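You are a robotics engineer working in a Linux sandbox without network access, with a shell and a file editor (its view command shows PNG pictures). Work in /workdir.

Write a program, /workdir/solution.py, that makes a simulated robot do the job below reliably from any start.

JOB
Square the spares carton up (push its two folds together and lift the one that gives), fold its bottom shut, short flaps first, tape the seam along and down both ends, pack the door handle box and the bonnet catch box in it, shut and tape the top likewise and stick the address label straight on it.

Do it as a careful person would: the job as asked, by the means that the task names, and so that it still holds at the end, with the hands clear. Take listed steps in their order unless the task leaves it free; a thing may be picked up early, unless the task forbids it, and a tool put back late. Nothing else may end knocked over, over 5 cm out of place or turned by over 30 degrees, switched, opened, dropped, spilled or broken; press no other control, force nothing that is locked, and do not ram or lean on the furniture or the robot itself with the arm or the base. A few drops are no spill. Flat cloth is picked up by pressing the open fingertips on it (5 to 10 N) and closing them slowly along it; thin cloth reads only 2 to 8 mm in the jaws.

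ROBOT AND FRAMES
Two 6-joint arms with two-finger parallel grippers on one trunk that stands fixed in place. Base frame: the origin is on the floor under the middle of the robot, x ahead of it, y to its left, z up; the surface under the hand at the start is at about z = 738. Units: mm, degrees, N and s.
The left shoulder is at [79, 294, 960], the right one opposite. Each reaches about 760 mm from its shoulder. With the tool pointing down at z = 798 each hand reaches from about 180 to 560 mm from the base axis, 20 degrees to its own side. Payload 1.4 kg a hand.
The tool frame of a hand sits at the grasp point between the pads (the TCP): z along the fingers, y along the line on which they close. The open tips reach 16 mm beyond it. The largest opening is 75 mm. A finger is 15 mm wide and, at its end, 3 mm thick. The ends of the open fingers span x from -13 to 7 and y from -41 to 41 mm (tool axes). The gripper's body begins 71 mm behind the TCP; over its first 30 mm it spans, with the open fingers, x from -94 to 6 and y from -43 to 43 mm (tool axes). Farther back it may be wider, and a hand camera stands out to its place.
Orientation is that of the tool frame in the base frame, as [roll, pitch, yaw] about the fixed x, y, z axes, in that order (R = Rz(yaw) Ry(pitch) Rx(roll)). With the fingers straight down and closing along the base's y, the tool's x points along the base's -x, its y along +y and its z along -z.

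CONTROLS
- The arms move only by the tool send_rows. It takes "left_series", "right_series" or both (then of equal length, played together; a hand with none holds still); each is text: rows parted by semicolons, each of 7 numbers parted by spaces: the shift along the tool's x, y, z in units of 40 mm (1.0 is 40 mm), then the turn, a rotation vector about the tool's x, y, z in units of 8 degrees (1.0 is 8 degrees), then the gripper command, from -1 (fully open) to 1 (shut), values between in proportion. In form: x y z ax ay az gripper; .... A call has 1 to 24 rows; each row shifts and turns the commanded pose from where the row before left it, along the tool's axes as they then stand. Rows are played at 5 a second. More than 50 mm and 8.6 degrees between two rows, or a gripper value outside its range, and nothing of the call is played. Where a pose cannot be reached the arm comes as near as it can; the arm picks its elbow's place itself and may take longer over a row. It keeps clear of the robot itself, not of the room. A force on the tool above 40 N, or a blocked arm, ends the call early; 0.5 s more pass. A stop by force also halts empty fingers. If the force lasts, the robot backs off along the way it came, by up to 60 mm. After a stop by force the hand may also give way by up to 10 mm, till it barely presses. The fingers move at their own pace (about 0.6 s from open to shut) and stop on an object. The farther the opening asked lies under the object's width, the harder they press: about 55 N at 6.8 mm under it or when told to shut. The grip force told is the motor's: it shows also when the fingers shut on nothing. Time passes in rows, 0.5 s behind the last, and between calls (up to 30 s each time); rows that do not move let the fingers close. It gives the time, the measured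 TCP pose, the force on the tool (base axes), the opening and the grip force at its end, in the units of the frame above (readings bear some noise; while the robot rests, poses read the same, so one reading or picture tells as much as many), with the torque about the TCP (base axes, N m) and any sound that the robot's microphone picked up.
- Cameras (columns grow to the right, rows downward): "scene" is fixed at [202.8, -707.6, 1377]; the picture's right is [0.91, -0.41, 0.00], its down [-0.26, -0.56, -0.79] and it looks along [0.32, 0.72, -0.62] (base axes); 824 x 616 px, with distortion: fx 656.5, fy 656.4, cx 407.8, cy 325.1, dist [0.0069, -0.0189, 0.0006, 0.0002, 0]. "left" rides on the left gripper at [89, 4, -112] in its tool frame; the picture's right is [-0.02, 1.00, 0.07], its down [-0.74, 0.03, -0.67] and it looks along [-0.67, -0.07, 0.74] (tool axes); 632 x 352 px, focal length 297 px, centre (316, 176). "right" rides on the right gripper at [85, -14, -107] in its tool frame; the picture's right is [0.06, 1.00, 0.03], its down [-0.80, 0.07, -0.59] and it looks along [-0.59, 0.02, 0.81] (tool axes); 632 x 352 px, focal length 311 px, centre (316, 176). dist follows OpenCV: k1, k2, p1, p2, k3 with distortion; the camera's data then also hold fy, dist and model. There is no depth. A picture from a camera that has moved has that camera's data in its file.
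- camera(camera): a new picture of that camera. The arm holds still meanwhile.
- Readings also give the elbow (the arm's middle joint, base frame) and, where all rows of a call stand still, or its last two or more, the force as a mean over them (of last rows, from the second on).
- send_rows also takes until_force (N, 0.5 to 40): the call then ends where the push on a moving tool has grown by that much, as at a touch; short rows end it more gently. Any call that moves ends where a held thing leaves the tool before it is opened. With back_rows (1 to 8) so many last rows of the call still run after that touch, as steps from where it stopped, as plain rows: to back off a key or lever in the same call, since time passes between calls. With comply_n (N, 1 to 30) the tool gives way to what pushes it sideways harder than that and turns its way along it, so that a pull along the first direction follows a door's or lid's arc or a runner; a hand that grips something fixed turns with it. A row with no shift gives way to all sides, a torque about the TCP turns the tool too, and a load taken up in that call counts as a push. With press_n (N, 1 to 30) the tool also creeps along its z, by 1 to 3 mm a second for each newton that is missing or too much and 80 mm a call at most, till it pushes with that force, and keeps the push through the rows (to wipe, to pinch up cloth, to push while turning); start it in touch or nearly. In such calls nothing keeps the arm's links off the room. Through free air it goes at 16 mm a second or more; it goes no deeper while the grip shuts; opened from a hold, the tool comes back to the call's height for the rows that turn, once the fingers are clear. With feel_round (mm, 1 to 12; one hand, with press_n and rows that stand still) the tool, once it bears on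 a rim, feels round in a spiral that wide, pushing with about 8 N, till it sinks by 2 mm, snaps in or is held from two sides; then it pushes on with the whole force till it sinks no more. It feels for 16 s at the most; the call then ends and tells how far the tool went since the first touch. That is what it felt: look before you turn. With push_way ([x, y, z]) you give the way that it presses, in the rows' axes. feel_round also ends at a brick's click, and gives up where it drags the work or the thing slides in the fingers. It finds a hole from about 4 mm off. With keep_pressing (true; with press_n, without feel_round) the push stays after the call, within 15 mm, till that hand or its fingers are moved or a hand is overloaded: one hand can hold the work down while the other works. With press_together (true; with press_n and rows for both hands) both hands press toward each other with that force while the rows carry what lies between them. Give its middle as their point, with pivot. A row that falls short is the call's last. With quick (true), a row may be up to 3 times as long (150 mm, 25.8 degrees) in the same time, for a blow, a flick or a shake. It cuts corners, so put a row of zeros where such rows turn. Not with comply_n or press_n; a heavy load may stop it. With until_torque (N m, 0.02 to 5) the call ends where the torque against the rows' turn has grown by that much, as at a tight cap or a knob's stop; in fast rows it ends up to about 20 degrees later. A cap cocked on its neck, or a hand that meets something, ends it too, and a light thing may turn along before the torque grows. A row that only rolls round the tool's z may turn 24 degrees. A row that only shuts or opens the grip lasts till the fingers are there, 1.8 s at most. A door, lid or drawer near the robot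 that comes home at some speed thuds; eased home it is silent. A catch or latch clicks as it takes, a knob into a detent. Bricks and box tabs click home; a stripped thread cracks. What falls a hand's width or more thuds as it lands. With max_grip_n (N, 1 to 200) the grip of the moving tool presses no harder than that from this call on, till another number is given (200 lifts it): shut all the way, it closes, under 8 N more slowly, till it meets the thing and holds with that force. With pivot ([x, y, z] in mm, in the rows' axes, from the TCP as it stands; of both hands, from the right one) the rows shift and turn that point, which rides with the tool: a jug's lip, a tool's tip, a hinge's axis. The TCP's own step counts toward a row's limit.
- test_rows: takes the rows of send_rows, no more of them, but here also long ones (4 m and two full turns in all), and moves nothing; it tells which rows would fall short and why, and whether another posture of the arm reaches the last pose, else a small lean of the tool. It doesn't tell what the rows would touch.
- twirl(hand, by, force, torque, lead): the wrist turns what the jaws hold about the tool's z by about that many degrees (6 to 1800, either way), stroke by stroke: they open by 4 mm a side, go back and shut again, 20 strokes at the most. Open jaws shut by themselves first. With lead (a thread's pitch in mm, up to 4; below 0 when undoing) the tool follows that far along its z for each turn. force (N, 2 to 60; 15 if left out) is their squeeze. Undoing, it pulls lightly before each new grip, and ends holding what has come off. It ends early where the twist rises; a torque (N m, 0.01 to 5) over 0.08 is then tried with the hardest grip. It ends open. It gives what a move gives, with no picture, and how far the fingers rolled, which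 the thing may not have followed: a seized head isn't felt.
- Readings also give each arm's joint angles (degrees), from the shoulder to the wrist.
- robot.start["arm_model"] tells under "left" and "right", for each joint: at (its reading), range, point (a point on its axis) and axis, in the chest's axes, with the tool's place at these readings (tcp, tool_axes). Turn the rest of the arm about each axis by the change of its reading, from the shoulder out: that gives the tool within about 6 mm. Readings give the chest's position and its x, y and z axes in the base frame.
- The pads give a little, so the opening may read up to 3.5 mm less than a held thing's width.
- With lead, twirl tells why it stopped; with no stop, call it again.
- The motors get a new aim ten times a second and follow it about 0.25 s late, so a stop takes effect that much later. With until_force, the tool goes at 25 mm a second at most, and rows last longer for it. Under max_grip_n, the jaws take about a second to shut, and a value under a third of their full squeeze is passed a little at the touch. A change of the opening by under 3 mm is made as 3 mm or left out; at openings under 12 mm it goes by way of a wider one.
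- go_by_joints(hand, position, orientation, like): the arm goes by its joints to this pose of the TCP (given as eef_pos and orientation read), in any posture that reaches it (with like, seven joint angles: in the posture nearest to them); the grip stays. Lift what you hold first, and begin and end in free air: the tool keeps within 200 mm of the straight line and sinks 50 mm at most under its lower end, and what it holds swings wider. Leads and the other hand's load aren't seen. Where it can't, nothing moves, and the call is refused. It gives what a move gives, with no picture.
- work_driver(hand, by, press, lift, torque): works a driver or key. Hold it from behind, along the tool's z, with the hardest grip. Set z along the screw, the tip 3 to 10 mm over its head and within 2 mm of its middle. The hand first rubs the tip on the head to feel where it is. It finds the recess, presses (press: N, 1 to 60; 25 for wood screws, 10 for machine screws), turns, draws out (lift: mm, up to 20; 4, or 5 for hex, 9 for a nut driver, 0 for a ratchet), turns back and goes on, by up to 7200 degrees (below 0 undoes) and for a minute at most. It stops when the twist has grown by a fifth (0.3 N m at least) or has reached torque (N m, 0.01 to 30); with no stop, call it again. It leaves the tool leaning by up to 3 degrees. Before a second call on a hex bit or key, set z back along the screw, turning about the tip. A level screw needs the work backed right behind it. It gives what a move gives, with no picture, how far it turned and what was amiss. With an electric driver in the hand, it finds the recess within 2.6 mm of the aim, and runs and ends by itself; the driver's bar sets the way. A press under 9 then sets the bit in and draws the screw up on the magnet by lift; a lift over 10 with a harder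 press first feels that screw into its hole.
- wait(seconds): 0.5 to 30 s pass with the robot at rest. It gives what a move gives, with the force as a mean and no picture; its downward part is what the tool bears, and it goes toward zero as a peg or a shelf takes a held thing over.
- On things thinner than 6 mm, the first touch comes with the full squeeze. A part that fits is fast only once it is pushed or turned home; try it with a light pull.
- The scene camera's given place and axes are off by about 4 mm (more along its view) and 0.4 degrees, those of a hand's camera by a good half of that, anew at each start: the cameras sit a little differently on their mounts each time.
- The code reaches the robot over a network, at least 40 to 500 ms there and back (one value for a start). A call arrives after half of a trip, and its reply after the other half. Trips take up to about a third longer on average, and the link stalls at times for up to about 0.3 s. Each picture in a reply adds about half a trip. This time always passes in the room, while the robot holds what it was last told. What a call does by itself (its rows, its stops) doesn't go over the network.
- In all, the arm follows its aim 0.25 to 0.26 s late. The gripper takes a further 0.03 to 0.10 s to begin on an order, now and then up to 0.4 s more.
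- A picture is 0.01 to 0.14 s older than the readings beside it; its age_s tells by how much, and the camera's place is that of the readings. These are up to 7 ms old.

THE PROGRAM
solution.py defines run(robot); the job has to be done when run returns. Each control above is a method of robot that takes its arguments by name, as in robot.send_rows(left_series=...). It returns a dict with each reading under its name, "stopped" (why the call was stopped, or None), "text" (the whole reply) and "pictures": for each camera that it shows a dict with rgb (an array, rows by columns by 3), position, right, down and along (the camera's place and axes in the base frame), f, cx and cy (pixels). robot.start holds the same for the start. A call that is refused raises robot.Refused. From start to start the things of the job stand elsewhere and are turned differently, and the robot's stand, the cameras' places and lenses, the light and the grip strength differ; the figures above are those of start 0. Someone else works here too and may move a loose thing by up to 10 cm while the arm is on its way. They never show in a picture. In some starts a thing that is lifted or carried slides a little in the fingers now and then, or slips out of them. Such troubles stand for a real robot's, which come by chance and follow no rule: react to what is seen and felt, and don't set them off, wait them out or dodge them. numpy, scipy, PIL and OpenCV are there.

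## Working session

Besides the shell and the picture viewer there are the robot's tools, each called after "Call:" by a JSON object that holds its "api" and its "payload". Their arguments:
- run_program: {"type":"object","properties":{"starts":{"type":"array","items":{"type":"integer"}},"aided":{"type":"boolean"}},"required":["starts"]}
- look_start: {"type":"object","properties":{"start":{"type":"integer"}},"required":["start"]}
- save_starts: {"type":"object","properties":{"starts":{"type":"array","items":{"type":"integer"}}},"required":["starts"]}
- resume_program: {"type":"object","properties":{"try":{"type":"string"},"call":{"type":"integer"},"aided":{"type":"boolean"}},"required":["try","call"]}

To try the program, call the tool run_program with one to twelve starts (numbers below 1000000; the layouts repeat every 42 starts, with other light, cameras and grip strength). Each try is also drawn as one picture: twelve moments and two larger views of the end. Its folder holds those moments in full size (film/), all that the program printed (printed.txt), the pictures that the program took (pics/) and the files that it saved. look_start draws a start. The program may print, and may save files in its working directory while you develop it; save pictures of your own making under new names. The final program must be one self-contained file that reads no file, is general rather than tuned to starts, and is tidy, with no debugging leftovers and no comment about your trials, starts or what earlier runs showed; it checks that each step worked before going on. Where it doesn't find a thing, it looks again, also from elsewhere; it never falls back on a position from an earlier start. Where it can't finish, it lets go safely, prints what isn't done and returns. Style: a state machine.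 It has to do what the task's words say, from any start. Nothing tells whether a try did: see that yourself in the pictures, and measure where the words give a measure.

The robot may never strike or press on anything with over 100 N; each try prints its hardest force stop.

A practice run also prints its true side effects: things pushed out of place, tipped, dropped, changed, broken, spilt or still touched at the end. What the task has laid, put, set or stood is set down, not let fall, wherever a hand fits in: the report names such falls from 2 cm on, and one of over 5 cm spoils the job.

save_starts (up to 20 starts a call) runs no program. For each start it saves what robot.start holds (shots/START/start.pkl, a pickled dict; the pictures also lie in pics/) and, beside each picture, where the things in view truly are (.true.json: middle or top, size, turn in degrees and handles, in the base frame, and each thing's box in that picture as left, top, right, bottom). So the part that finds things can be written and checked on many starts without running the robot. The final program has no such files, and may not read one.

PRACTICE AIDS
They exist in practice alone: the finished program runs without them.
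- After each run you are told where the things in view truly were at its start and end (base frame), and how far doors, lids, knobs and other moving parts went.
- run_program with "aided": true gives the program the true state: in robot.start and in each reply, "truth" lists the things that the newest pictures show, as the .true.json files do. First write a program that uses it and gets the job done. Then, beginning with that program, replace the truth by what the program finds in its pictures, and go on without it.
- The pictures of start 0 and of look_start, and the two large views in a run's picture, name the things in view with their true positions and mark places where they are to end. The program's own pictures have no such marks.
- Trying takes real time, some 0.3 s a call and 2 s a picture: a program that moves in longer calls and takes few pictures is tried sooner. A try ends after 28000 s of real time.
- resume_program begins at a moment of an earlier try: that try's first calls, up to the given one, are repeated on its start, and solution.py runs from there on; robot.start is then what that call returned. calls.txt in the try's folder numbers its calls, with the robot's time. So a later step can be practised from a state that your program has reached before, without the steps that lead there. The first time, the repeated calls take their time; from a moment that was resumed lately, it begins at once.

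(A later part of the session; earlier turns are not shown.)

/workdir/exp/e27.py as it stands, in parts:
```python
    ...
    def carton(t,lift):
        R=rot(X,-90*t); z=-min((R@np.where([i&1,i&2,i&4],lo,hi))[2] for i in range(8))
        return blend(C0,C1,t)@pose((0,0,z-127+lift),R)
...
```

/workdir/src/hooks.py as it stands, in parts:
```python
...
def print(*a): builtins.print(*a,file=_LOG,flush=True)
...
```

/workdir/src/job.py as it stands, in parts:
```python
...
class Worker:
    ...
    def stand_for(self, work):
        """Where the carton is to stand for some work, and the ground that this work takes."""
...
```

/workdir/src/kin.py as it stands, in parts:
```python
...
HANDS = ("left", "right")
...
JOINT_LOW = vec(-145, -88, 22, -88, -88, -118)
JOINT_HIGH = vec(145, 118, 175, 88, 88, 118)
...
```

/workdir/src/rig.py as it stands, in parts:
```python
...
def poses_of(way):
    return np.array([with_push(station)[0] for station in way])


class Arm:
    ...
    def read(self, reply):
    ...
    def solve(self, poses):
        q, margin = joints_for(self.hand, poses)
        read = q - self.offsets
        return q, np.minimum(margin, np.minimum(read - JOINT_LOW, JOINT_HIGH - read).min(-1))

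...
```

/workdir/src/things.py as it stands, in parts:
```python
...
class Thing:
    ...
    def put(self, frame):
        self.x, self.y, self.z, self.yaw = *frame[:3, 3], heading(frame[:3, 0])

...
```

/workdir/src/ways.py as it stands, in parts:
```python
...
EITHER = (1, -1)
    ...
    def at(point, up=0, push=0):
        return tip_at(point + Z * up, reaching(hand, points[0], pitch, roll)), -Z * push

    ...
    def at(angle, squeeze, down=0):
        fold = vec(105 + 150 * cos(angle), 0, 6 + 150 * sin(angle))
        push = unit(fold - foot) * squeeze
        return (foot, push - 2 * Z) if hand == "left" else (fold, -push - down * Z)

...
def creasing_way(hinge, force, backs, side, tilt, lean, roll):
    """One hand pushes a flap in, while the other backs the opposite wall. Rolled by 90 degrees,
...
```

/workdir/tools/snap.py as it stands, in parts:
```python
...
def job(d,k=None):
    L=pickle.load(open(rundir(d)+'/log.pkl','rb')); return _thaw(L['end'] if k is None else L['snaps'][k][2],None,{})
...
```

```bash
cd /workdir && cat src/ways.py; cat tools/snap.py; cat tools/sub.py
```

```text
# ---------------------------------------------------------------- ways of the hands
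# Edges have frames like the flaps' hinges: x along the edge, y outward, z up.

EITHER = (1, -1)
OUTWARD = {"left": -1, "right": 1}          # each hand's end of the carton, along its x


def stance(side, tilt, lean=0, twist=0):
    """A hand over an edge: its camera toward side * x, tilted outward, leaning toward x."""
    return rot(Z, twist) @ rot(X, -tilt) @ rot(Y, lean) @ axes(-Z, side * X)


def touch(frame, turn, point, push=NO_PUSH):
    """The station with the fingertips at a point; turn, point and push are given in the frame."""
    return frame @ tip_at(vec(*point), turn), frame[:3, :3] @ vec(*push)


def reaching(hand, point, pitch, roll):
    """A hand over a point, its fingers pitched away from its shoulder."""
    return rot(Z, heading(point - BASE[hand])) @ rot(Y, -pitch) @ TOOL_DOWN @ rot(Z, roll)


def dragging_way(hand, points, press, pitch, roll):
    """Presses the fingertips on the first point, draws them along the others and lifts them."""
    def at(point, up=0, push=0):
        return tip_at(point + Z * up, reaching(hand, points[0], pitch, roll)), -Z * push

    return [at(points[0], 35), at(points[0]), *[at(point, 0, press) for point in points],
            at(points[-1]), at(points[-1], 35)]


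DRAGGING = ((10, 20, 30, 40, 50, 60, 68), (0, 45, -45))


def squaring_way(carton, hand, side, tilt, twist):
    """Both folds are pushed together; the left one stays down, the right one is led up and over."""
    base = carton.frame @ pose(-75 * cos(carton.skew) * X)
    turn = rot(Z, -90 * OUTWARD[hand]) @ stance(side, tilt, twist=twist)
    foot = vec(-103, 0, 8)

    def at(angle, squeeze, down=0):
        fold = vec(105 + 150 * cos(angle), 0, 6 + 150 * sin(angle))
        push = unit(fold - foot) * squeeze
        return (foot, push - 2 * Z) if hand == "left" else (fold, -push - down * Z)

    out = OUTWARD[hand] * X
    first = foot if hand == "left" else at(carton.skew - 1, 0)[0] + 2 * X
    down = -2 * Z * (first[2] < 20)
    way = [(first + 20 * out + 40 * Z,), (first + 20 * out,), (first + 20 * out, down), (first, down),
           (first, 1.5 * down - 8 * out * (carton.skew < 20))]
    for angle, *push in ((6, 8), (9, 16), (20, 16), (30, 11), (45, 6), (60, 4), (75, 3), (90, 3),
                         (100, 2, 1), (110, 1, 2), (112, 0, 3)):
        way.append(at(angle, *push) if angle > carton.skew else way[-1])
    if hand == "left":
        way += [(foot + vec(-30, 0, 15),)] + [(foot + vec(-120, 0, 110),)] * 7
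    else:
        way += [at(angle, 0, down) for angle, down in
                ((112, 3), (112, 3), (125, 3), (140, 3), (125, 2), (110, 1), (100, 0))]
        way.append((way[-1][0] + vec(80, 0, 30),))
    return [touch(base, turn, *station) for station in way]


SQUARING = (EITHER, (39, 48, 54), range(-30, 31, 15))
OVERFOLDED = 20                             # so many stations of that way lead to the farthest fold


def flap_grip(x, side, lean, fold=0, depth=50):
    """A hand that holds a flap by its faces, in the frame of the hinge."""
    return pose(R=rot(X, fold)) @ pose((x, CARD / 2, depth), stance(side, 0, lean))


def standing_way(carton, goal, side, lean):
    """The lying tube is taken by its upper bottom flap and stood on its top flaps."""
    hinge, upright = carton.walls()["back"][0], goal @ pose(carton.waist * Z)
    enter = carton.hinge("back") @ pose(flap_grip(-15, side, lean, -8)[:3, 3], stance(side, 25, lean))
    way = [shifted(blend(carton.tube, upright, t), Z * up) @ hinge @ flap_grip(-15, side, lean, -bend)
           for t, up, bend in ((0, 0, 25), (.15, 25, 25), (.3, 42, 25), (.5, 48, 15), (.75, 38, 8),
                               (1, 12, 3), (1, 0, 0))]
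    return [enter @ pose(-70 * Z), enter, *way, way[-1] @ pose(-60 * Z)]


STANDING = (EITHER, (-50, -42, -35, -27, -20))


def clamp(hand, frame, turn, across, height, gap=0, squeeze=0):
    """The station of a hand's tips on its end wall of a carton that stands in the frame."""
    end = OUTWARD[hand]
    return touch(frame, rot(Z, -90 * end) @ turn, (end * (111 + gap), across, height),
                 (-end * squeeze, 0, 0.04 * squeeze))


CLAMPING = (EITHER, (35, 45), (-35, -25, -15, 15, 25, 35))


def sliding_way(carton, goal, hand, *option):
    at = partial(clamp, hand, turn=stance(*option), across=0, height=carton.middle[2] - carton.z + 20)
    return [at(carton.frame, gap=25), at(carton.frame), at(carton.frame, squeeze=7),
            at(goal, squeeze=7), at(goal), at(goal, gap=25)]


def turning_way(carton, hand, *option):
    """Lifted by two points below its middle, the carton swings over; it is rolled on to its base."""
    path = [(-18, 91, 25), (-18, 91)] + [(across, height, 0, 9) for across, height in (
        (-18, 91), (-8, 105), (-8, 118), (-18, 128), (-28, 140), (-45, 143), (-45, 128), (-20, 124),
        (10, 112), (40, 96), (50, 88))] + [(50, 88), (50, 88, 30)]
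    return [clamp(hand, carton.frame, stance(*option), *station) for station in path]


def creasing_way(hinge, force, backs, side, tilt, lean, roll):
    """One hand pushes a flap in, while the other backs the opposite wall. Rolled by 90 degrees,
    an open hand bears on it with both tips, which keeps the tube square."""
    path = [(30, 52, 0, 0), (7, 52, 0, 0), (-9, 52, .8, .15), (-22, 50, .8, .4)]
    path += [(7 * cos(a) - 57 * sin(a), 57 * cos(a) + 7 * sin(a), cos(a), sin(a) + 0.3 * (a == 90))
             for a in (45, 60, 75, 90)] + [(-50, 30, 0, 0), (-30, 55, 0, 0), (30, 55, 0, 0)]
    if backs:
        path = [(max(out, 7), -15, inward, 0) for out, _, inward, _ in path]
    return [touch(hinge, stance(side, tilt, lean) @ rot(Z, roll), (0, out + 5 * sin(roll), up),
                  (0, -force * inward, -force * down)) for out, up, inward, down in path]


CREASING = (EITHER, (35,), range(-30, 31, 5), (0,))
CREASING_OPEN = ((1,), (26, 32), (0,), (90,))
CREASED = 8


def overfolding_way(hinge, side, tilt):
    """The tips push a short flap far into the carton, so that it stays about level."""
    return [touch(hinge, stance(side, max(tilt, 36 - a / 4), 3 * side),
                  (36 * side, 6 * cos(a) - 52 * sin(a), 52 * cos(a) + 6 * sin(a)),
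                  -force * vec(0, cos(min(a, 130)), sin(min(a, 130))))
            for a, force in ((10, 0), (40, 0), (70, 3), (90, 5), (115, 5), (135, 5), (148, 6), (120, 3),
                             (90, 0), (50, 0), (10, 0))]


def tucking_way(hinge, lean):
    """The far long flap is taken by its end and bent in over the short flaps."""
    way = [hinge @ flap_grip(-82, -1, lean, fold, 56) for fold in (0, 20, 40, 62, 35)]
    return ([way[0] @ pose(-55 * Z), way[0]] + [(T, -3 * Z) for T in way[1:4]]
            + [way[4], way[4] @ pose(-60 * Z)])


def pinning_way(hinge, tilt):
    """The open fingers hold both short flaps down."""
    return [touch(hinge, rot(X, tilt) @ axes(-Z, -Y), (6, -102, up), -Z * down)
            for up, down in ((105, 0), (30, 0), (-5, 3))]


def box_grip(box, side, pitch):
    """A hand that holds a box across its width, near its top, in the box's frame."""
    return pose(Z * (box.size[2] - 7), rot(Z, 90 - 90 * side) @ rot(Y, -pitch) @ TOOL_DOWN)


def packing_way(carton, box, lane, end, pitch, lean):
    """A box goes down the middle of the carton and then aside, the hand leaning clear of the wall."""
    def at(x, y, z, pitch, lean):
        return carton.frame @ pose((end * x, lane * y, z + box.size[2] + 1), rot(X, lean)
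                                   @ rot(Z, 90 - 90 * end) @ rot(Y, -pitch) @ TOOL_DOWN)

    aside = 63 - box.size[1] / 2
    return [at(-10, 0, 212, pitch, lean), at(-10, 0, 150, 0.7 * pitch, 0.7 * lean),
            at(-6, 0, 95, 3 + 0.3 * pitch, 0.3 * lean), at(10, 10, 62, 8, 6 * lane),
            at(12, 0.7 * aside, 33, 6, 13 * lane), at(12, aside, 8, 6, 19 * lane)]


PACKING = (EITHER, (0, 16, 32), (-15, 0, 15, 25))


def gun_grip(side, pitch):
    """A hand on the gun's handle, in the gun's frame; with side -1 its camera faces the nose."""
    return pose((-64, -17, 26), rot(Y, -pitch) @ TOOL_DOWN @ rot(Z, 90 - 90 * side))


TAPING_GRIP = gun_grip(-1, 24)


def taping_way(top, grip, path):
    """Stations for the roller: along the seam, height, the handle's slope, and the push."""
    way = []
    for along, up, slope, push in path:
        turn = axes(-Y, X * cos(slope) - Z * sin(slope))
        inward = -Z if up > 10 else -np.sign(along) * top[:3, 0]
        way.append((top @ pose(vec(along, 0, up) - turn @ Gun.point, turn) @ grip, push * inward))
    return way


TAPE_APPROACH = [(150, 70, 75, 0), (150, -20, 84, 0), (135, -51, 87, 0)]
TAPE_UP = [(121, -51, 87, 2), (121, -51, 87, 5), (121, -35, 87, 5), (121, -18, 87, 4.5),
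           (121, -6, 86, 2.5), (119, 7, 84, 1), (107, 17, 84, 0.2), (100, 12.5, 85, 2),
           (94, 12.5, 85, 7), *[(along, 12.5, 85, 9) for along in (82, 64, 46, 28)]]
TAPE_ALONG = [(28 - 19 * i, 12.5, 85 - 7.5 * i, 9 - i / 3) for i in range(7)]
TAPE_DOWN = [(-95, 12.5, 39, 4), (-104, 12.5, 39, 1.5), (-117, 10.5, 39, 0.2), (-122, -8, 39, 1),
             (-121, -14, 39, 3.5), *[(-121, up, 39, 5) for up in (-27, -39, -51)]]
TAPE_CUT = [(-121, -52, 52, 5), (-123, -53, 61, 5), (-126, -54, 70, 5)]
TAPE_LEAVE = [(-150, -57, 60, 0), (-155, 45, 50, 0)]


def shutting_way(top, lean):
    """The open fingers press both long flaps down near the left end."""
    return [touch(top, rot(Y, -lean) @ TOOL_DOWN, (along, 0, up), -Z * down) for along, up, down in (
        (-65, 100, 0), (-65, 45, 0), (-65, 35, 8), (-65, 15, 14), (-65, 0, 16), (-70, 10, 0),
        (-90, 50, 0))]


def pressing_way(top, point, force, bearing, tilt, roll):
    """Shut fingers come down on a point of the top."""
    turn = stance(1, tilt, twist=bearing) @ rot(Z, roll)
    return [touch(top, turn, (*point, up), -Z * down) for up, down in ((28, 0), (3, 0), (3, force))]


PRESSING = (range(0, 360, 15), (25, 40, 55, 65), range(0, 360, 45))


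def label_grip(side, pitch, slant):
    """A hand that holds the label by its free end, in a frame there with y along the label."""
    return pose((0, 2, 0), rot(Z, slant) @ rot(X, -pitch) @ axes(Y, side * X))


def peeling_way(feeder, grip):
    """The tips pass over and under the label's free end; shut, they draw it back and up."""
    at = feeder.frame @ pose(feeder.label_end) @ grip
    back, raised = -unit(at[:3, 2] * (1, 1, 0)), -TIP[2] * at[2, 2] * Z
    return ([shifted(at, out * back + part * raised) for out, part in ((36, 2), (28, 1), (2, 1), (0, .5))]
            + [shifted(at, up * Z - out * feeder.frame[:3, 1])
               for out, up in ((10, 8), (30, 18), (50, 40), (70, 90))])


PEELING = (EITHER, (14, 18, 22, 28, 34), range(-30, 31, 10))


def labelling_way(top, side, slant):
    """The hanging label is lowered on to the far long flap, and the hand is drawn off its end."""
    at = top @ level(-56, 36, 0, -90) @ label_grip(side, 22, 1.06 * slant)
    return [shifted(at, up * Z) for up in (100, 62, 13)] + [shifted(at, 16 * Z - 40 * top[:3, 0])]
"""J=job('059',k): the Job of a snapshot (k=None: end), offline"""
import sys,pickle,glob,os,time
exec(open('/workdir/tools/off.py').read())
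for _n in ('ways','job'): exec(compile(open('/workdir/src/%s.py'%_n).read(),'/workdir/src/%s.py'%_n,'exec'))
_h=open('/workdir/src/hooks.py').read(); exec(_h[_h.index('def _thaw'):_h.index('class _Rec')])
def job(d,k=None):
    L=pickle.load(open(rundir(d)+'/log.pkl','rb')); return _thaw(L['end'] if k is None else L['snaps'][k][2],None,{})
def why(J,hand,T,blocks,opening=0,held=()):
    q,m=J.arms[hand].solve(T); b=arm_balls(hand,q,opening,held); g=np.array([gaps_to_blocks(b,[k]) for k in blocks+TRUNK])[:,1:-4]; i,j=np.unravel_index(g.argmin(),g.shape)
    return 'q %s margin %.0f gap %.0f block %d/%d ball %d'%(q.round(),m,g.min(),i,len(blocks),j+1)
def trace(d,k,t0,t1,frame='frame'):
    """tips in the carton frame of snapshot k, with true wall/flap angles"""
    J=job(d,k); L=pickle.load(open(rundir(d)+'/log.pkl','rb')); C=getattr(J.carton,frame) if isinstance(frame,str) else frame
    for n,kw,r in L['calls']:
        H=[h for h in HANDS if h+'_series' in kw]
        if t0<=r.get('clock',0)<=t1 and H:
            for h in H: J.arms[h].read(r)
            print(r['clock'],*['%s%d %s F%s'%(h[0],kw[h+'_series'].count(';')+1,apply(inv(C)@J.arms[h].place,J.arms[h].point).round().astype(int),(vec(*r[h+'_force'])@C[:3,:3]).round().astype(int)) for h in H],' '.join('%s%.0f'%(''.join(w[0] for w in t['name'].split()[2:4]),t['now']) for t in r.get('truth') or [] if 'now' in t and abs(t['now'])>2 and 'back wall' not in t['name'] and 'right wall' not in t['name']),r.get('heard') or '')
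def sub(f,a,b):
    f='/workdir/src/%s.py'%f if '/' not in f else f
    s=open(f).read(); assert s.count(a)==1,(f,s.count(a),a[:70]); open(f,'w').write(s.replace(a,b))
def between(f,a,b,new):
    f='/workdir/src/%s.py'%f if '/' not in f else f
    s=open(f).read(); assert s.count(a)==1,(f,s.count(a),a[:70]); i=s.index(a); j=s.index(b,i+1) if b else len(s); open(f,'w').write(s[:i]+new+s[j:])
```

```bash
cd /workdir && cat src/rig.py
```

```text
# ---------------------------------------------------------------- moving the arms
# A way is a list of stations. A station is a true tool pose, or such a pose and the force
# with which the tool is to push there; the soft joints are sent that much beyond the pose.

NO_PUSH = np.zeros(3)
TRUNK = [block(np.eye(4), (-200, -438, 0), (168, 438, 860)),
         block(np.eye(4), (-100, -50, 0), (10, 50, 2000))]


class Trouble(Exception):
    """A step cannot go on as planned."""


class NoRoom(Trouble):
    """A move was not begun, because it is out of reach or something is in its way."""


def other_hand(hand):
    return HANDS[hand == "left"]


def with_push(station):
    return station if isinstance(station, tuple) else (station, NO_PUSH)


def poses_of(way):
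    return np.array([with_push(station)[0] for station in way])


class Arm:
    """One arm: where it is read, where it truly aims, and what it holds."""

    def __init__(self, hand, reply):
        self.hand = hand
        self.offsets = np.zeros(6)          # true joint angles less the read ones
        self.read_joints, self.push = np.zeros(6), NO_PUSH
        self.take(None)
        self.read(reply)
        self.opening = self.width
        self.rest_here()

    def read(self, reply):
        turn = Rotation.from_euler("xyz", reply[self.hand + "_orientation"], degrees=True)
        self.reading = pose(reply[self.hand + "_eef_pos"], turn.as_matrix())
        q = joints_for(self.hand, self.reading)[0]
        q += droop(self.hand, q, self.load(q, self.push))
        q[0] = np.clip(self.read_joints[0], q[0] - PLAY[0], q[0] + PLAY[0])
        self.read_joints = q
        self.width = reply[self.hand + "_width"]

    def rest_here(self):
        self.command, self.joints = self.reading, self.read_joints + self.offsets
        self.push, self.trim = NO_PUSH, np.zeros(6)

    def take(self, thing, grip=None):
        """Notes what the hand holds, by which grip, and from which point it then pushes."""
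        self.thing, self.grip, self.held, self.point = thing, grip, (), TIP
        if thing:
            balls = thing.balls()
            self.held = np.c_[apply(inv(grip), balls[:, :3]), balls[:, 3]]
            self.point = apply(inv(grip), thing.point)

    @property
    def aim(self):
        return link_frames(self.hand, self.joints)[-1]

    @property
    def place(self):
        return link_frames(self.hand, self.read_joints + self.offsets)[-1]

    @property
    def busy(self):
        return bool(self.thing or self.push.any())

    @property
    def holds(self):
        return bool(self.thing) and abs(self.width + 1 - self.thing.girth) < 7

    @property
    def lag(self):
        """From where the point that pushes is, to where it should be."""
        return apply(self.aim, self.point) - apply(self.place, self.point)

    def balls(self):
        return arm_balls(self.hand, self.joints, self.width, self.held)

    def sweeps(self, way):
        """The balls of the arm at all stations of a way."""
        centres, radii = arm_balls(self.hand, self.solve(poses_of(way))[0], self.width, self.held)
        return centres.reshape(-1, 3), np.tile(radii, len(way))

    def solve(self, poses):
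        q, margin = joints_for(self.hand, poses)
        read = q - self.offsets
        return q, np.minimum(margin, np.minimum(read - JOINT_LOW, JOINT_HIGH - read).min(-1))

    def takes(self, postures, poses):
        """Whether the arm takes just these postures for their poses, with room to spare."""
        q, margin = self.solve(poses)
        return (np.abs(q - postures).max(-1) < 1) & (margin > 6)

    def load(self, q, push):
        """The motors' torque for a push and for the weight of what is held."""
        tool = link_frames(self.hand, q)[-1]
        torque = jacobian(self.hand, q, apply(tool, self.point))[:, :3] @ push
        if self.thing:
            balance = apply(tool @ inv(self.grip), self.thing.balance)
            torque += jacobian(self.hand, q, balance)[:, 2] * self.thing.weight
        return torque

    def command_for(self, q, push):
        load = self.load(q, push)
        q = q - self.offsets - droop(self.hand, q, load) + self.trim + np.degrees(load / STIFFNESS)
        return link_frames(self.hand, np.clip(q, JOINT_LOW + 0.3, JOINT_HIGH - 0.3))[-1]


class Rig:
    """Plans and plays the moves of both arms."""

    def __init__(self, robot):
        self.robot = robot
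        self.arms = {hand: Arm(hand, robot.start) for hand in HANDS}
        self.sounds = ""

    def note(self, reply):
        for arm in self.arms.values():
            arm.read(reply)
        self.sounds += str(reply.get("heard") or "")
        return reply

    def wait(self, seconds):
        self.note(self.robot.wait(seconds=seconds))

    def play(self, rows, **options):
        """Plays rows of (joint angles, push, command) for one hand or both."""
        for first in range(0, len(next(iter(rows.values()))), 24):
            series = {}
            for hand in rows:
                arm, lines = self.arms[hand], []
                for arm.joints, arm.push, command in rows[hand][first:first + 24]:
                    step, arm.command = inv(arm.command) @ command, command
                    grip = np.clip(1 - arm.opening / 37.5, -1, 1)
                    numbers = [*step[:3, 3] / 40, *to_rotvec(step[:3, :3]) / 8, grip]
                    lines.append(" ".join(f"{n:.5f}" for n in numbers))
                series[hand + "_series"] = "; ".join(lines)
            reply = self.note(self.robot.send_rows(**series, **options))
            lost = [h for h in rows if reply["stopped"] or f"{h} hand out of reach" in reply["text"]]
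            for hand in lost:
                self.arms[hand].rest_here()
            if lost:
                raise Trouble(reply["stopped"] or "a pose was out of reach")

    def rows_along(self, legs, step, turn):
        """Cuts legs into rows; a leg gives, for each hand, joint angles and push at t in 0..1."""
        rows = {hand: [] for hand in legs[0]}
        last = {hand: self.arms[hand].command for hand in rows}
        for leg in legs:
            count = 1
            for hand, at in leg.items():
                point = pose(self.arms[hand].point)
                far, turned = apart(*[link_frames(hand, at(t)[0])[-1] @ point for t in (0, 1)])
                pushed = np.linalg.norm(at(1)[1] - at(0)[1])
                count = max(count, math.ceil(max(far / step, turned / turn, pushed / 2)))
            while True:
                new = {hand: [(*s, self.arms[hand].command_for(*s))
                              for s in map(at, np.linspace(0, 1, count + 1)[1:])]
                       for hand, at in leg.items()}
                steps = [apart(a, b) for hand in new for a, b in
                         itertools.pairwise([last[hand]] + [row[2] for row in new[hand]])]
                if np.all(np.max(steps, 0) < (48, 8.4)):
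                    break
                count += 1 + count // 3
                if count > 300:
                    raise Trouble("the arm cannot follow that way")
            for hand in rows:
                rows[hand] += new[hand]
                last[hand] = new[hand][-1][2]
        return rows

    def follow(self, step=20, turn=6, **ways):
        """Takes the hands straight from station to station, in step with each other."""
        def line(arm, a, b):
            point = pose(arm.point)

            def at(t):
                q, margin = arm.solve(blend(a[0] @ point, b[0] @ point, t) @ inv(point))
                if margin < -4:
                    raise NoRoom(f"the {arm.hand} hand cannot reach that pose")
                return q, a[1] + t * (b[1] - a[1])
            return at

        legs = [{} for _ in range(max(map(len, ways.values())))]
        for hand, way in ways.items():
            arm = self.arms[hand]
            way = [(arm.aim, arm.push)] + [with_push(s) for s in way + way[-1:] * len(legs)]
            for leg, (a, b) in zip(legs, itertools.pairwise(way)):
                leg[hand] = line(arm, a, b)
        self.play(self.rows_along(legs, step, turn))

    def go(self, step=20, turn=6, **stations):
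        self.follow(step, turn, **{hand: [station] for hand, station in stations.items()})

    def jaws(self, squeeze=200, **openings):
        rows = {}
        for hand, opening in openings.items():
            arm = self.arms[hand]
            arm.opening = opening
            rows[hand] = [(arm.joints, arm.push, arm.command)]
        self.play(rows, max_grip_n=squeeze)

    def settle(self, hand):
        """Takes out, in free air, what friction leaves between aim and place."""
        arm = self.arms[hand]
        arm.trim = arm.trim + np.clip(arm.joints - arm.read_joints - arm.offsets, -2, 2)
        self.go(**{hand: arm.aim})

    def track(self, hand, way):
        """Rolls along a surface, and takes out at each station how far the hand has strayed."""
        arm = self.arms[hand]
        for T, push in way:
            self.go(8, 4, **{hand: (T, push)})
            normal = push / max(np.linalg.norm(push), 0.5)
            given = normal * (arm.lag @ normal)
            if np.linalg.norm(arm.lag - given) > 45:
                raise Trouble(f"the {hand} hand has strayed from its way")
            strayed = arm.solve(shifted(T, -given))[0] - arm.read_joints - arm.offsets
            arm.trim = arm.trim + 0.7 * np.clip(strayed, -2.5, 2.5)

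    def realign(self, hand):
        """Makes the robot's commanded pose agree with the one that is kept here."""
        arm = self.arms[hand]
        turn = Rotation.from_matrix(arm.command[:3, :3]).as_euler("xyz", degrees=True)
        with suppress(self.robot.Refused):
            self.note(self.robot.go_by_joints(hand=hand, position=arm.command[:3, 3].tolist(),
                                              orientation=turn.tolist()))

    def steer(self, stations, squeeze):
        """Brings what both hands squeeze along a direction on to its place against friction."""
        lead = {hand: np.zeros(3) for hand in stations}
        for _ in range(2):
            miss = {hand: (self.arms[hand].lag - lead[hand]) * (1, 1, 0) for hand in stations}
            common = sum(miss.values()) @ squeeze / 2
            for hand in stations:
                lead[hand] += 0.7 * (miss[hand] + (common - miss[hand] @ squeeze) * squeeze)
            self.go(8, **{hand: (shifted(T, lead[hand]), push) for hand, (T, push) in stations.items()})

    def clearance(self, hand, q, blocks, opening, held, other, touching=False):
        """The least gap of each posture; with touching, the fingertips are left out."""
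        balls = arm_balls(hand, q, opening, held)
        gaps = gaps_to_blocks(balls, blocks + TRUNK)
        upper, lower = [(balls[0][..., part, :], balls[1][part])
                        for part in (slice(0, 4), slice(10, None))]
        gap = np.minimum(gaps[..., 1:-4 if touching else None].min(-1),
                         gap_between(upper, lower) - 10)
        return gap if other is None else np.minimum(gap, gap_between(balls, other) - 15)

    def rate(self, hand, poses, blocks, opening=0, held=(), other=None):
        """For each row of poses, the least room that it leaves, in mm or in degrees of a joint."""
        q, room = self.arms[hand].solve(poses)
        room = room.min(-1)
        near = room > -5
        if near.any():
            gap = self.clearance(hand, q[near], blocks, opening, held, other, touching=True)
            room[near] = np.minimum(room[near], gap.min(-1))
        return room

    def choose(self, hand, make, options, blocks, cost=lambda *option: 0, ample=10, **carried):
        """Of all combinations of options, the one for which make gives the best way."""
        options = list(itertools.product(*options))
        room = self.rate(hand, np.array([poses_of(make(*o)) for o in options]), blocks, **carried)
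        merit = 4 * np.minimum(room, ample) + 20 * np.minimum(room, 2) - [cost(*o) for o in options]
        if room[merit.argmax()] < -3:
            raise NoRoom(f"the {hand} hand has no room for that")
        return options[merit.argmax()]

    def swing(self, hand, postures):
        """Takes an arm straight by its joints through some postures."""
        def line(a, b):
            return {hand: lambda t: (a + t * (b - a), NO_PUSH)}

        arm = self.arms[hand]
        arm.trim = np.zeros(6)
        legs = [line(a, b) for a, b in itertools.pairwise([arm.joints, *postures])]
        self.play(self.rows_along(legs, *((25, 6) if arm.thing else (40, 8))))

    def travel(self, hand, goal, blocks):
        """Takes a hand through free air, by way of up to two other postures."""
        arm, other = self.arms[hand], self.arms[other_hand(hand)].balls()
        start, (end, margin) = arm.joints, arm.solve(with_push(goal)[0])
        if margin < -3:
            raise NoRoom(f"the {hand} hand cannot reach that pose")

        def gap(q):
            return self.clearance(hand, q, blocks, max(arm.width, arm.opening), arm.held, other)

        def free(a, b):
            t = np.linspace(0, 1, 4 + int(np.abs(b - a).max() / 2.5))
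            gaps = gap(a + t[:, None] * (b - a))
            return np.all(gaps >= np.minimum(12, np.minimum(gaps[0] - 2 + 40 * t,
                                                            gaps[-1] + 38 - 40 * t)))

        if free(start, end):
            return self.swing(hand, [end])
        random = np.random.default_rng(0)
        vias = (start + (end - start) * np.clip(random.uniform(-0.5, 1.5, (1500, 1)), 0, 1)
                + random.normal(size=(1500, 6)) * random.uniform(4, 35, (1500, 1)))
        vias = np.clip(vias, JOINT_LOW + 14, JOINT_HIGH - 14)
        vias = vias[arm.takes(vias, link_frames(hand, vias)[-1]) & (gap(vias) > 20)]
        vias = vias[np.argsort(sum(np.linalg.norm(vias - q, axis=1) for q in (start, end)))]
        firsts, lasts = [], []
        for via in vias[:400]:
            out, back = free(start, via), free(via, end)
            if out and back:
                return self.swing(hand, [via, end])
            firsts += [via] if out else []
            lasts += [via] if back else []
        for a, b in itertools.product(firsts[:40], lasts[:40]):
            if free(a, b):
                return self.swing(hand, [a, b, end])
        raise NoRoom(f"the {hand} hand finds no free way")
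```

```bash
cd /workdir && python3 s.py 061 | cut -c1-260 | head -70; ls runs | tail -8
```

```text
== 061_start0 29:clear t2118 snaps 1099 1891 1892
  [5:fold_short t404] see carton #59 (351 -78 -37) err [-12 3 0] -0.6 skew 72/69 rblf -9/1 -9/-5 15/6 3/-1 0.89
  [5:fold_short t404] fold_short: a short flap did not fold
  [6:recover t456] see carton #62 (352 -78 -38) err [-11 2 0] -0.8 skew 71/69 rblf -6/1 -9/-5 12/6 3/-1 0.89
  [7:fold_short t481] fold_short: a short flap did not fold
  tape #108 [17. nan nan nan nan] top min 75 nan 0 [70. nan nan nan nan]
  tape #162 [17. 20. 21. 23. nan] top min 79 nan 0 [41. 23. nan nan nan]
  label #167 at [-3. 33.] yaw -1.4 like 0.81
  The carton is packed, taped and labelled.
== 061_start12 11:recover t324 snaps
  [2:lay_out t191] lay_out: the right hand has no room for that
  [4:lay_out t248] lay_out: the right hand has no room for that
  [6:lay_out t271] lay_out: the right hand has no room for that
  [8:lay_out t294] lay_out: the right hand has no room for that
  [10:lay_out t315] lay_out: the right hand has no room for that
  Not done: square the carton; fold the bottom; tape the bottom; pack the door handle box; pack the bonnet catch box; fold the top; tape the top; stick 
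== 061_start3 11:recover t313 snaps
  [2:lay_out t224] lay_out: there is no room to square the carton
  [4:lay_out t245] lay_out: there is no room to square the carton
  [6:lay_out t265] lay_out: there is no room to square the carton
  [8:lay_out t285] lay_out: there is no room to square the carton
  [10:lay_out t307] lay_out: there is no room to square the carton
  Not done: square the carton; fold the bottom; tape the bottom; pack the door handle box; pack the bonnet catch box; fold the top; tape the top; stick 
== 061_start5 17:recover t942 snaps
  [1:survey t4] survey: the right hand finds no free way
  [10:fold_short t567] fold_short: a short flap did not fold
  [12:fold_short t663] fold_short: a short flap did not fold
  [14:fold_short t762] fold_short: a short flap did not fold
  [16:fold_short t863] fold_short: a short flap did not fold
  Not done: fold the bottom; tape the bottom; pack the door handle box; pack the bonnet catch box; fold the top; tape the top; stick the label on straig
057_start13
058_start13
059_start13
060_start13
061_start0
061_start12
061_start3
061_start5
```

```bash
cd /workdir && cat src/things.py
```

```text
# ---------------------------------------------------------------- the things of the job
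# A thing is drawn as a list of parts, each the corners of a convex solid and its colour. It
# is found by changing its values till that drawing fits the pictures best.

CUBE = np.array(list(itertools.product((-1, 1), repeat=3)))


def slab(low, high):
    return np.where(CUBE < 0, vec(*low), vec(*high))


def drum(x, y, radius, low, high):
    return np.array([(x + radius * cos(a), y + radius * sin(a), z)
                     for a in range(0, 360, 15) for z in (low, high)])


class Thing:
    """Something that stands on the bench; its frame lies on the bench top."""

    name, size = "", (0, 0, 0)
    sure = 0.5                              # the likeness from which it counts as found
    weight, squeeze = 0, 200                # N
    lift, stand_off = 60, 140               # how high it is carried; how far aside it is looked at from
    balance = point = vec(0, 0, 20)         # its centre of gravity, and where it bears on the work

    def __init__(self):
        self.x, self.y, self.z, self.yaw = 450.0, -200.0, 740.0, 0.0

    @property
    def frame(self):
        return level(self.x, self.y, self.z, self.yaw)

    @property
    def middle(self):
        return apply(self.frame, Z * self.size[2] / 2)

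    def put(self, frame):
        self.x, self.y, self.z, self.yaw = *frame[:3, 3], heading(frame[:3, 0])

    def blocks(self):
        x, y, z = self.size
        return [block(self.frame, (-x / 2, -y / 2, 0), (x / 2, y / 2, z))]

    def balls(self):
        """Balls that fill the thing, in its frame."""
        x, y, z = self.size
        return np.array([(a, 0, z / 2, 0.55 * y) for a in np.linspace(0.4 * y - x / 2, x / 2 - 0.4 * y, 4)])

    def parts(self):
        raise NotImplementedError

    def sketch(self):
        """The parts by which it is told from above."""
        return self.parts()

    def support(self, views):
        """The sum of what the pictures show under the drawing, and the area of it in view."""
        frame = self.frame
        parts = [(apply(frame, corners), colour) for corners, colour in self.parts()]
        colours = sorted({colour for _, colour in parts})
        total = area = 0
        for view in views:
            pixels = [view.pixels(corners) for corners, _ in parts]
            low, high = [np.clip(end, 0, view.free.shape[::-1]).astype(int)
                         for end in (np.vstack(pixels).min(0), np.vstack(pixels).max(0) + 2)]
            if np.any(high <= low) or min(view.depths(c).min() for c, _ in parts) < 10:
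                continue
            window = np.s_[low[1]:high[1], low[0]:high[0]]
            drawing = np.zeros((high - low)[::-1], np.uint8)
            for corners, (_, colour) in zip(pixels, parts):
                paint(drawing, corners - low, colours.index(colour) + 1)
            for number, colour in enumerate(colours, 1):
                total += view.shows[colour][window][drawing == number].sum() / 100
            area += np.count_nonzero(drawing * view.free[window])
        return total, area

    def likeness(self, views):
        total, area = self.support(views)
        return total / (area + 100)

    def clearest(self, views, count=10):
        return sorted(views, key=lambda view: -self.support([view])[0])[:count]

    def refine(self, views, **steps):
        """Fits the named values, beginning with steps of the given sizes."""
        def misfit(values):
            vars(self).update(zip(steps, values * sizes))
            return -self.support(views)[0]

        sizes = vec(*steps.values())
        values = np.array([getattr(self, name) for name in steps]) / sizes
        for scale in (1, -0.6, 0.3):
            simplex = values + scale * np.eye(len(steps) + 1)[:, 1:]
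            values = minimize(misfit, values, method="Nelder-Mead", options={
                "initial_simplex": simplex, "xatol": 0.03, "fatol": np.inf}).x
        misfit(values)

    def fit(self, views):
        self.refine(views, x=6, y=6, yaw=4)

    def follow(self, views, bench, reach, others):
        """Finds the thing at or within reach of its last place, and tells whether it is sure."""
        here, elsewhere = copy.copy(self), copy.copy(self)
        here.fit(views)
        if here.likeness(views) < 0.85:
            elsewhere.search(views, reach, others)
            elsewhere.put(bench.at(elsewhere.x, elsewhere.y, elsewhere.yaw))
            elsewhere.fit(views)
            if elsewhere.support(views)[0] > 1.05 * max(here.support(views)[0], 0):
                here = elsewhere
        found = here.likeness(here.clearest(views, 2)) > self.sure
        if found:
            vars(self).update(vars(here))
        return found

    def search(self, views, reach, others=()):
        """Tries every place within reach of the last one, and every turn, in a view from above."""
        grid = np.moveaxis(np.mgrid[-reach:reach:5.0, -reach:reach:5.0, :1][..., 0], 0, -1)
        grid += self.frame[:3, 3]
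        parts, charts = self.sketch(), []
        for corners, colour in parts:
            points = grid + Z * corners[:, 2].max()
            charts.append(sum(view.sample(view.shows[colour], points) / 100 for view in views)
                          / (0.3 + sum(view.sample(view.free, points) for view in views)))
        taken = gaps_to_blocks((grid + Z * 15, 8), others) < 0
        best = -np.inf
        for yaw in range(0, 360, 6):
            drawing, score = np.zeros((101, 101), np.uint8), -9.0 * taken
            for number, (corners, _) in enumerate(parts, 1):
                paint(drawing, (corners @ rot(Z, yaw).T)[:, 1::-1] / 5 + 50, number)
            for number, chart in enumerate(charts, 1):
                part = np.float32(drawing == number)
                rim = cv2.dilate(part, np.ones((7, 7))) - part
                score += cv2.filter2D(chart, -1, part / part.sum() - 0.7 * rim / rim.sum(),
                                      borderType=cv2.BORDER_CONSTANT)
            if score.max() > best:
                best = score.max()
                self.put(level(*grid.reshape(-1, 3)[score.argmax()], yaw))


class SmallBox(Thing):
    """A coloured box with a white band along its top."""

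    sure, weight, squeeze = 0.15, 1.5, 20

    def __init__(self, name, colour, length, proportions):
        super().__init__()
        self.name, self.colour, self.length, self.proportions = name, colour, length, proportions

    @property
    def size(self):
        return self.length * vec(1, *self.proportions)

    @property
    def girth(self):
        return self.size[1]

    def parts(self):
        return [(slab((-.5, -.5, 0), (.5, .5, 1)) * self.size, "some " + self.colour),
                (slab((-.48, -.42, 1), (.48, -.02, 1)) * self.size, "any")]

    def search(self, views, reach, others=()):
        def merit(frame):
            self.put(frame)
            return self.support(views)[0]

        super().search(views, reach, others)
        self.put(max([self.frame @ level(x, y, 0, yaw) for x in (-15, 0, 15)
                      for y in range(-49, 50, 7) for yaw in (0, 180)], key=merit))


class Feeder(Thing):
    """The feeder with the label, whose free end points along -y."""

    name, size, sure = "address label", (120, 118, 75), 0.35
    label_end, loaded = vec(0, -83, 75), True

    def blocks(self):
        return super().blocks() + [block(self.frame, (-38, -83, 0), (38, 0, 75))] * self.loaded

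    def parts(self):
        return [(slab((-59, -51, 0), (59, 58, 73)), "dark"),
                (slab((-38, -83, 75), (38, 31, 75)), "pale")]


class Label(Thing):
    """The address label where it lies on the carton."""

    name = "label"

    def parts(self):
        return [(slab((-65, -42, 0), (65, 42, 0)), "card"), (slab((-57, -38, 0), (57, 38, 0)), "no card")]


class Leaflet(Thing):
    """A printed board that leans back; it is found from the places of spots on it."""

    name, size = "leaflet", (420, 193, 265)
    board = pose((0, -96, 0), rot(X, 60))

    def __init__(self, spots, bench):
        super().__init__()
        heights = spots[:, 2] - np.c_[spots[:, :2], np.ones(len(spots))] @ bench.plane
        raised = (heights > 25) & (heights < 280) & (gaps_to_blocks((spots, 15), bench.beyond()) > 0)
        spots, heights, most = spots[raised], heights[raised], 0
        for yaw in range(-180, 0):
            along, depth, _ = (spots @ rot(Z, yaw)).T
            depth = depth - heights * cos(60) / sin(60) + 96
            agree = np.abs(depth - depth[:, None]) < 6
            if agree.sum(1).max(initial=0) > most:
                on = agree[agree.sum(1).argmax()]
                middle = np.percentile(along[on], (1, 99)).mean() + 6, depth[on].mean(), 0
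                self.put(bench.at(*(rot(Z, yaw) @ middle)[:2], yaw))
                most = on.sum()
        if most < 30:
            raise Trouble("the leaflet was not found")

    def parts(self):
        return [(apply(self.board, slab((-210, 0, 0), (210, 305, 0))), "pale")]

    def blocks(self):
        return [block(self.frame @ self.board, (-215, 0, -20), (215, 310, 5)),
                block(self.frame, (-215, -80, 0), (215, 100, 40))]


class Gun(Thing):
    """The tape gun on its side: x runs along the handle to the nose, the roll lies toward y."""

    name, size, sure = "tape gun", (307, 125, 58), 0.4
    weight, balance, point, girth = 4.5, vec(10, 0, 29), vec(141, -50, 29), 22
    lift, stand_off = 25, 30

    def parts(self):
        return [(slab((-153, -27, 18), (-33, -7, 42)), "bluish"), (drum(26, 7, 54, 5, 53), "card"),
                (drum(26, 7, 38, 54, 54), "any"), (drum(26, 7, 36, 54, 54), "bluish")]

    def blocks(self):
        return [block(self.frame, (-154, -28, 0), (0, -6, 44)), block(self.frame, (-30, -48, 0), (82, 62, 58)),
                block(self.frame, (82, -63, 0), (154, 20, 58))]

    def balls(self):
        return np.array([(26 + 30 * cos(a), 7 + 30 * sin(a), 29, 30) for a in range(0, 360, 60)]
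                        + [(141, -50, 15, 15), (141, -50, 43, 15), (110, -15, 29, 29)]
                        + [(x, -17, 29, 17) for x in (-60, -100, -140)])


class HeldGun(Gun):
    """The gun in a hand; it may have slid along its handle, or swung between the pads."""

    def __init__(self, tool, grip):
        super().__init__()
        self.tool, self.first_grip, self.slid, self.swung = tool, grip, 0.0, 0.0

    @property
    def grip(self):
        return pose(self.slid * X) @ self.first_grip @ pose(R=rot(Y, self.swung))

    @property
    def frame(self):
        return self.tool @ inv(self.grip)

    def parts(self):
        return [(slab((100, -50, -5), (175, -50, 63)), "no tape"),
                (np.vstack([drum(141, -50, 10, 5, 53), drum(110, -40, 12, 5, 53)]), "some tape")]

    def sight(self, view):
        """Fits both values to a view along the seam, and tells whether the roller was seen."""
        def merit(name, value):
            setattr(self, name, value)
            return self.support([view])[0]

        for _ in range(2):
            self.swung = max(np.arange(-20, 20, 0.3), key=partial(merit, "swung"))
            self.slid = max(np.arange(-35, 35.0), key=partial(merit, "slid"))
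        return self.support([view])[0] > 100


SIDES = ("right", "back", "left", "front")
CARD, FLAP = 3.4, 76.5


class Carton(Thing):
    """A tube of 210 by 150 mm inside, with x along its length. Lying, its top points along y.
    Standing, each side names the angle by which its upper flap is folded in."""

    name, sure = "carton", 0.7

    def __init__(self):
        super().__init__()
        self.lying, self.skew, self.lower = True, 2.0, 0
        self.right = self.back = self.left = self.front = 0.0

    @property
    def tube(self):
        """The frame in the middle of the tube, with z toward the end that is worked on."""
        if self.lying:
            return self.frame @ pose(Z * (CARD + 75 * sin(self.skew)), rot(X, 90))
        return self.frame @ pose(Z * self.waist)

    @property
    def waist(self):
        """The height of its middle when it stands: on its bottom, or on its open flaps."""
        return 54.5 if self.lower else 127

    @property
    def middle(self):
        return self.tube[:3, 3]

    @property
    def top(self):
        return self.tube @ pose(54 * Z)

    def walls(self):
        """For each side, in the tube's frame: the hinge of its flap (x along it, y outward,
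        z up), half its length and half its height."""
        across, out = vec(cos(self.skew), sin(self.skew), 0), vec(sin(self.skew), -cos(self.skew), 0)
        places = [(105 * X, out, 75, 46.7), (75 * across, Y, 105, 50.6)]
        places += [(-middle, -outward, *sizes) for middle, outward, *sizes in places]
        return {side: (level(*middle[:2], height, heading(outward) - 90), length, height)
                for side, (middle, outward, length, height) in zip(SIDES, places)}

    def hinge(self, side):
        return self.tube @ self.walls()[side][0]

    def panels(self, tube):
        """The blocks of the upper flap, the wall and the lower flap of each side."""
        panels = []
        for side, (hinge, length, height) in self.walls().items():
            hinge, flap = tube @ hinge, ((2.5 - length, 0, 0), (length - 2.5, CARD, FLAP))
            under = pose(-2 * height * Z, rot(Y, 180) @ rot(X, self.lower))
            panels += [block(hinge @ pose(R=rot(X, getattr(self, side))), *flap),
                       block(hinge, (-length, 0, -2 * height), (length, CARD, 0)),
                       block(hinge @ under, *flap)]
        return panels

    def blocks(self):
        return self.panels(self.tube)

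    def parts(self):
        return [(apply(frame, CUBE * half), "card")
                for frame, half in self.panels(inv(self.frame) @ self.tube)]

    def sketch(self):
        if self.skew < 20:
            return [(slab((-180, -126, 0), (180, 126, 10)), "card"),
                    (slab((25, -6, 12), (125, 20, 12)), "ink")]
        return [(slab((-108, -78, 0), (108, 78, 100)), "card")]

    def edge_support(self, views, side):
        """How well the pictures show the edges of a flap where other panels do not hide them."""
        panels = self.blocks()
        frame, half = panels.pop(3 * SIDES.index(side))
        ends = [((-1, 1), (1, 1), 16), ((-1, -.4), (-1, 1), 5), ((1, -.4), (1, 1), 5)]
        rim = [np.linspace((a[0], y, a[1]), (b[0], y, b[1]), n) for a, b, n in ends for y in (-1, 1)]
        points = apply(frame, np.vstack(rim) * half)
        along = np.vstack([np.gradient(line, axis=0) for line in rim]) @ frame[:3, :3].T
        frames, halves = np.array([inv(f) for f, _ in panels]), np.array([[h] for _, h in panels])
        total = 0
        for view in views:
            start = apply(frames, points)
            sight = apply(frames, view.place[None, :3, 3]) - start + 1e-9
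            near, far = np.sort([(-halves - start) / sight, (halves - start) / sight], 0)
            hidden = np.any(np.maximum(near.max(-1), 0.01) < far.min(-1), 0)
            x, y = unit(view.pixels(points + along) - view.pixels(points) + 1e-9).T
            across, down = view.sample(view.slopes, points[None])[0].T
            edge = np.clip((np.abs(across * y - down * x) - np.abs(across * x + down * y)) / 0.07, 0, 1)
            total += (edge - 0.25) @ (view.sample(view.free, points[None])[0] * ~hidden)
        return total

    def read_flaps(self, views):
        for side in SIDES:
            angles, merits = np.arange(-18.0, 115, 3), []
            for angle in angles:
                setattr(self, side, angle)
                merits.append(self.support(views)[0] / 60 + self.edge_support(views, side))
            setattr(self, side, angles[np.argmax(merits)])

    def contains(self, thing):
        return np.all(np.abs(apply(inv(self.frame), thing.middle)[:2]) < (105, 75))

    def tape_contrast(self, views):
        """Down the left end, along the top and down the right end: by how much the colour of the
        seam differs from that of the card on both sides; NaN where no picture shows it."""
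        faces = [(pose((-109, 0, -26), rot(Y, -90)), 16), (np.eye(4), 96), (pose((109, 0, -26), rot(Y, 90)), 16)]
        contrasts = []
        for face, half in faces:
            face, contrast = self.top @ face, vec(np.nan)
            grid = apply(face, [[(x, y + dy, 0) for y in (-43, 0, 43) for dy in range(-9, 10, 3)]
                                for x in range(-half, half + 1, 8)])
            for view in views:
                if unit(view.place[:3, 3] - face[:3, 3]) @ face[:3, 2] > 0.3:
                    strips = np.log(view.sample(view.rgb, grid).reshape(-1, 3, 7, 3).mean(2) + 8)
                    strips[view.sample(view.free, grid).reshape(-1, 3, 7).min(2) < 0.99] = np.nan
                    contrast = np.fmax(contrast, np.fmin(*np.linalg.norm(np.diff(strips, axis=1), axis=2).T))
            contrasts.append(contrast)
        return contrasts

    def open_to(self, skew):
        """Opens the lying tube about its lower wall."""
        self.put(self.frame @ pose(75 * (cos(skew) - cos(self.skew)) * X))
        self.skew = skew

    def search(self, views, reach, others=()):
        yaw = self.yaw
        super().search(views, reach, others)
        if self.skew >= 20:
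            self.yaw = yaw

    def fit(self, views):
        def merit(skew):
            self.open_to(skew)
            return self.support(views)[0]

        if self.lying:
            self.open_to(max((2.0, 30.0, 55.0, 85.0), key=merit))
        self.refine(views, x=15, y=15, yaw=6)
        if self.skew >= 20:
            for _ in range(2):
                self.read_flaps(views)
                self.refine(views, x=5, y=5, yaw=3, skew=4)


class Bench:
    """The bench of 1100 by 800 mm. Its frame lies at the front corner by the side wall, with x
    toward the back wall."""

    def __init__(self, views, z):
        self.plane = vec(0, 0, z)
        grid = np.moveaxis(np.mgrid[-1400:1400:4.0, -1400:1400:4.0, z:z + 0.5][..., 0], 0, -1)
        total, count = 0, 1
        for view in views:
            seen = cv2.erode(view.sample(view.free, grid), np.ones((3, 3)))[..., None] > 0.99
            shade = view.sample(np.log(view.rgb.mean(2) + 18), grid)
            total, count = total + seen * np.dstack(np.gradient(shade)), count + seen
        best = -np.inf
        for yaw in range(-65, 30):
            turn = cv2.getRotationMatrix2D((350, 350), -yaw, 1)
            inward, sideways = np.moveaxis(
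                cv2.warpAffine(total / count, turn, (700, 700)) @ rot(Z, yaw)[:2, :2], -1, 0)
            front, back = [np.cumsum(np.clip((sign * inward - 2 * abs(sideways)) / 0.1, 0, 1), 1)
                           for sign in (1, -1)]
            side = np.cumsum(np.clip((abs(sideways) - 2 * abs(inward)) / 0.05, 0, 1), 0)
            front, back, side = [cv2.dilate(edge, np.ones((3, 3))) + edge for edge in (
                front[:, 275:] - front[:, :-275], back[:, 275:] - back[:, :-275],
                side[200:] - side[:-200])]
            score = front[:-200] + back[200:] + side[:, 275:] + side[:, :-275]
            if score.max() > best:
                best, (i, j) = score.max(), np.unravel_index(score.argmax(), score.shape)
                self.frame = level(*rot(Z, yaw) @ grid[i, j + 275], yaw)

    def level_with(self, things):
        """Lays the top through the feet of some things."""
        feet = np.array([thing.frame[:3, 3] for thing in things])
        spread = feet - feet.mean(0)
        slope = np.linalg.solve(spread[:, :2].T @ spread[:, :2] + 150 ** 2 * np.eye(2),
                                spread[:, :2].T @ spread[:, 2])
        self.plane = np.r_[slope, feet.mean(0) @ np.r_[-slope, 1]]

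    def at(self, x, y, yaw=0):
        return level(x, y, self.plane @ (x, y, 1), yaw)

    def places(self, xs, ys, yaws):
        return np.array([self.at(*place) for place in itertools.product(xs, ys, yaws)])

    def beyond(self):
        """Blocks that fill the room around the top."""
        return [block(self.frame, (x - 2000, y - 2000, -500), (x + 2000, y + 2000, 500))
                for x, y in ((-2000, 0), (2800, 0), (0, 2000), (0, -3100))]

    def blocks(self):
        top = pose(Z * self.plane[2], axes(np.r_[-self.plane[:2], 1], X))
        return [block(top, (-500, -1500, -700), (1500, 1500, 0)),
                block(self.frame, (60, -10, -700), (900, 200, 1500)),
                block(self.frame, (790, -2000, -700), (1000, 200, 1500))]
```

```bash
cd /workdir && cat > /tmp/a.py <<'E'
exec(open('/workdir/tools/snap.py').read())
J=job('061_start5',10)
print(J.carton.x,J.carton.y,J.carton.z,J.carton.yaw,J.carton.skew, J.stand_for('short')[0][:3,3], J.arms['right'].offsets.round(1))
def room(x,y,yaw,hand,opt):
    c=copy.copy(J.carton); c.skew=90; c.put(J.bench.at(x,y,yaw))
    hinge=c.hinge(hand)
    way=[s for folder in HANDS for s in creasing_way(hinge,5.5,hand!=folder,*opt)]
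    P=poses_of(way)
    q,m=J.arms[hand].solve(P)
    return m,q
for st in ((378,-70,-72),(360,-70,-72),(400,-110,-72),(410,-110,-72),(378,-70,-62),(378,-70,-82),(378,-110,-72),(378,-30,-72)):
    print(st,[(t,l,round(room(*st,'right',(1,t,l,90))[0].min(),1)) for t in (20,26,32) for l in (0,)], 'left',max(round(room(*st,'left',(s,35,l,0))[0].min(),1) for s in EITHER for l in (-10,0,10)))
m,q=room(378,-70,-72,'right',(1,26,0,90))
print(np.c_[m,q].round())
print(JOINT_LOW,JOINT_HIGH)
E
python3 /tmp/a.py
```

```text
402.5698413101995 -82.48460285135468 732.7396163992806 -56.2059961726746 88.55492693495547 [378.  -70.  732.7] [-0.3  0.2  0.2  1.6  2.4 -3.4]
(378, -70, -72) [(20, 0, np.float64(5.0)), (26, 0, np.float64(3.4)), (32, 0, np.float64(1.4))] left 47.6
(360, -70, -72) [(20, 0, np.float64(7.1)), (26, 0, np.float64(5.6)), (32, 0, np.float64(3.7))] left 47.9
(400, -110, -72) [(20, 0, np.float64(-0.7)), (26, 0, np.float64(-3.4)), (32, 0, np.float64(-6.4))] left 52.7
(410, -110, -72) [(20, 0, np.float64(-2.5)), (26, 0, np.float64(-5.3)), (32, 0, np.float64(-8.6))] left 53.9
(378, -70, -62) [(20, 0, np.float64(-4.5)), (26, 0, np.float64(-7.9)), (32, 0, np.float64(-11.8))] left 47.5
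(378, -70, -82) [(20, 0, np.float64(12.4)), (26, 0, np.float64(12.1)), (32, 0, np.float64(11.5))] left 50.8
(378, -110, -72) [(20, 0, np.float64(2.6)), (26, 0, np.float64(0.1)), (32, 0, np.float64(-2.7))] left 50.2
(378, -30, -72) [(20, 0, np.float64(7.1)), (26, 0, np.float64(6.3)), (32, 0, np.float64(5.1))] left 44.1
[[18. -2. 34. 86. 70. 24. 68.]
 [21.  1. 32. 89. 67. 25. 71.]
 [21.  1. 32. 89. 67. 25. 71.]
 [21.  1. 32. 89. 67. 25. 71.]
 [21.  1. 32. 89. 67. 25. 71.]
 [21.  1. 32. 89. 67. 25. 71.]
 [21.  1. 32. 89. 67. 25. 71.]
 [21.  1. 32. 89. 67. 25. 71.]
 [21.  1. 32. 89. 67. 25. 71.]
 [21.  1. 32. 89. 67. 25. 71.]
 [18. -2. 34. 86. 70. 24. 68.]
 [ 4. -2. 31. 74. 84. 24. 68.]
 [ 7.  1. 29. 77. 81. 25. 71.]
 [ 8.  3. 28. 79. 80. 25. 74.]
 [10.  5. 27. 81. 78. 25. 76.]
 [12.  7. 26. 84. 76. 26. 78.]
 [16.  9. 26. 86. 72. 26. 80.]
 [19. 10. 26. 89. 69. 26. 81.]
 [23. 10. 26. 92. 65. 26. 82.]
 [17.  9. 26. 88. 71. 26. 80.]
 [10.  6. 26. 81. 78. 25. 77.]
 [ 3. -2. 31. 73. 85. 24. 68.]]
[-145.  -88.   22.  -88.  -88. -118.] [145. 118. 175.  88.  88. 118.]
```

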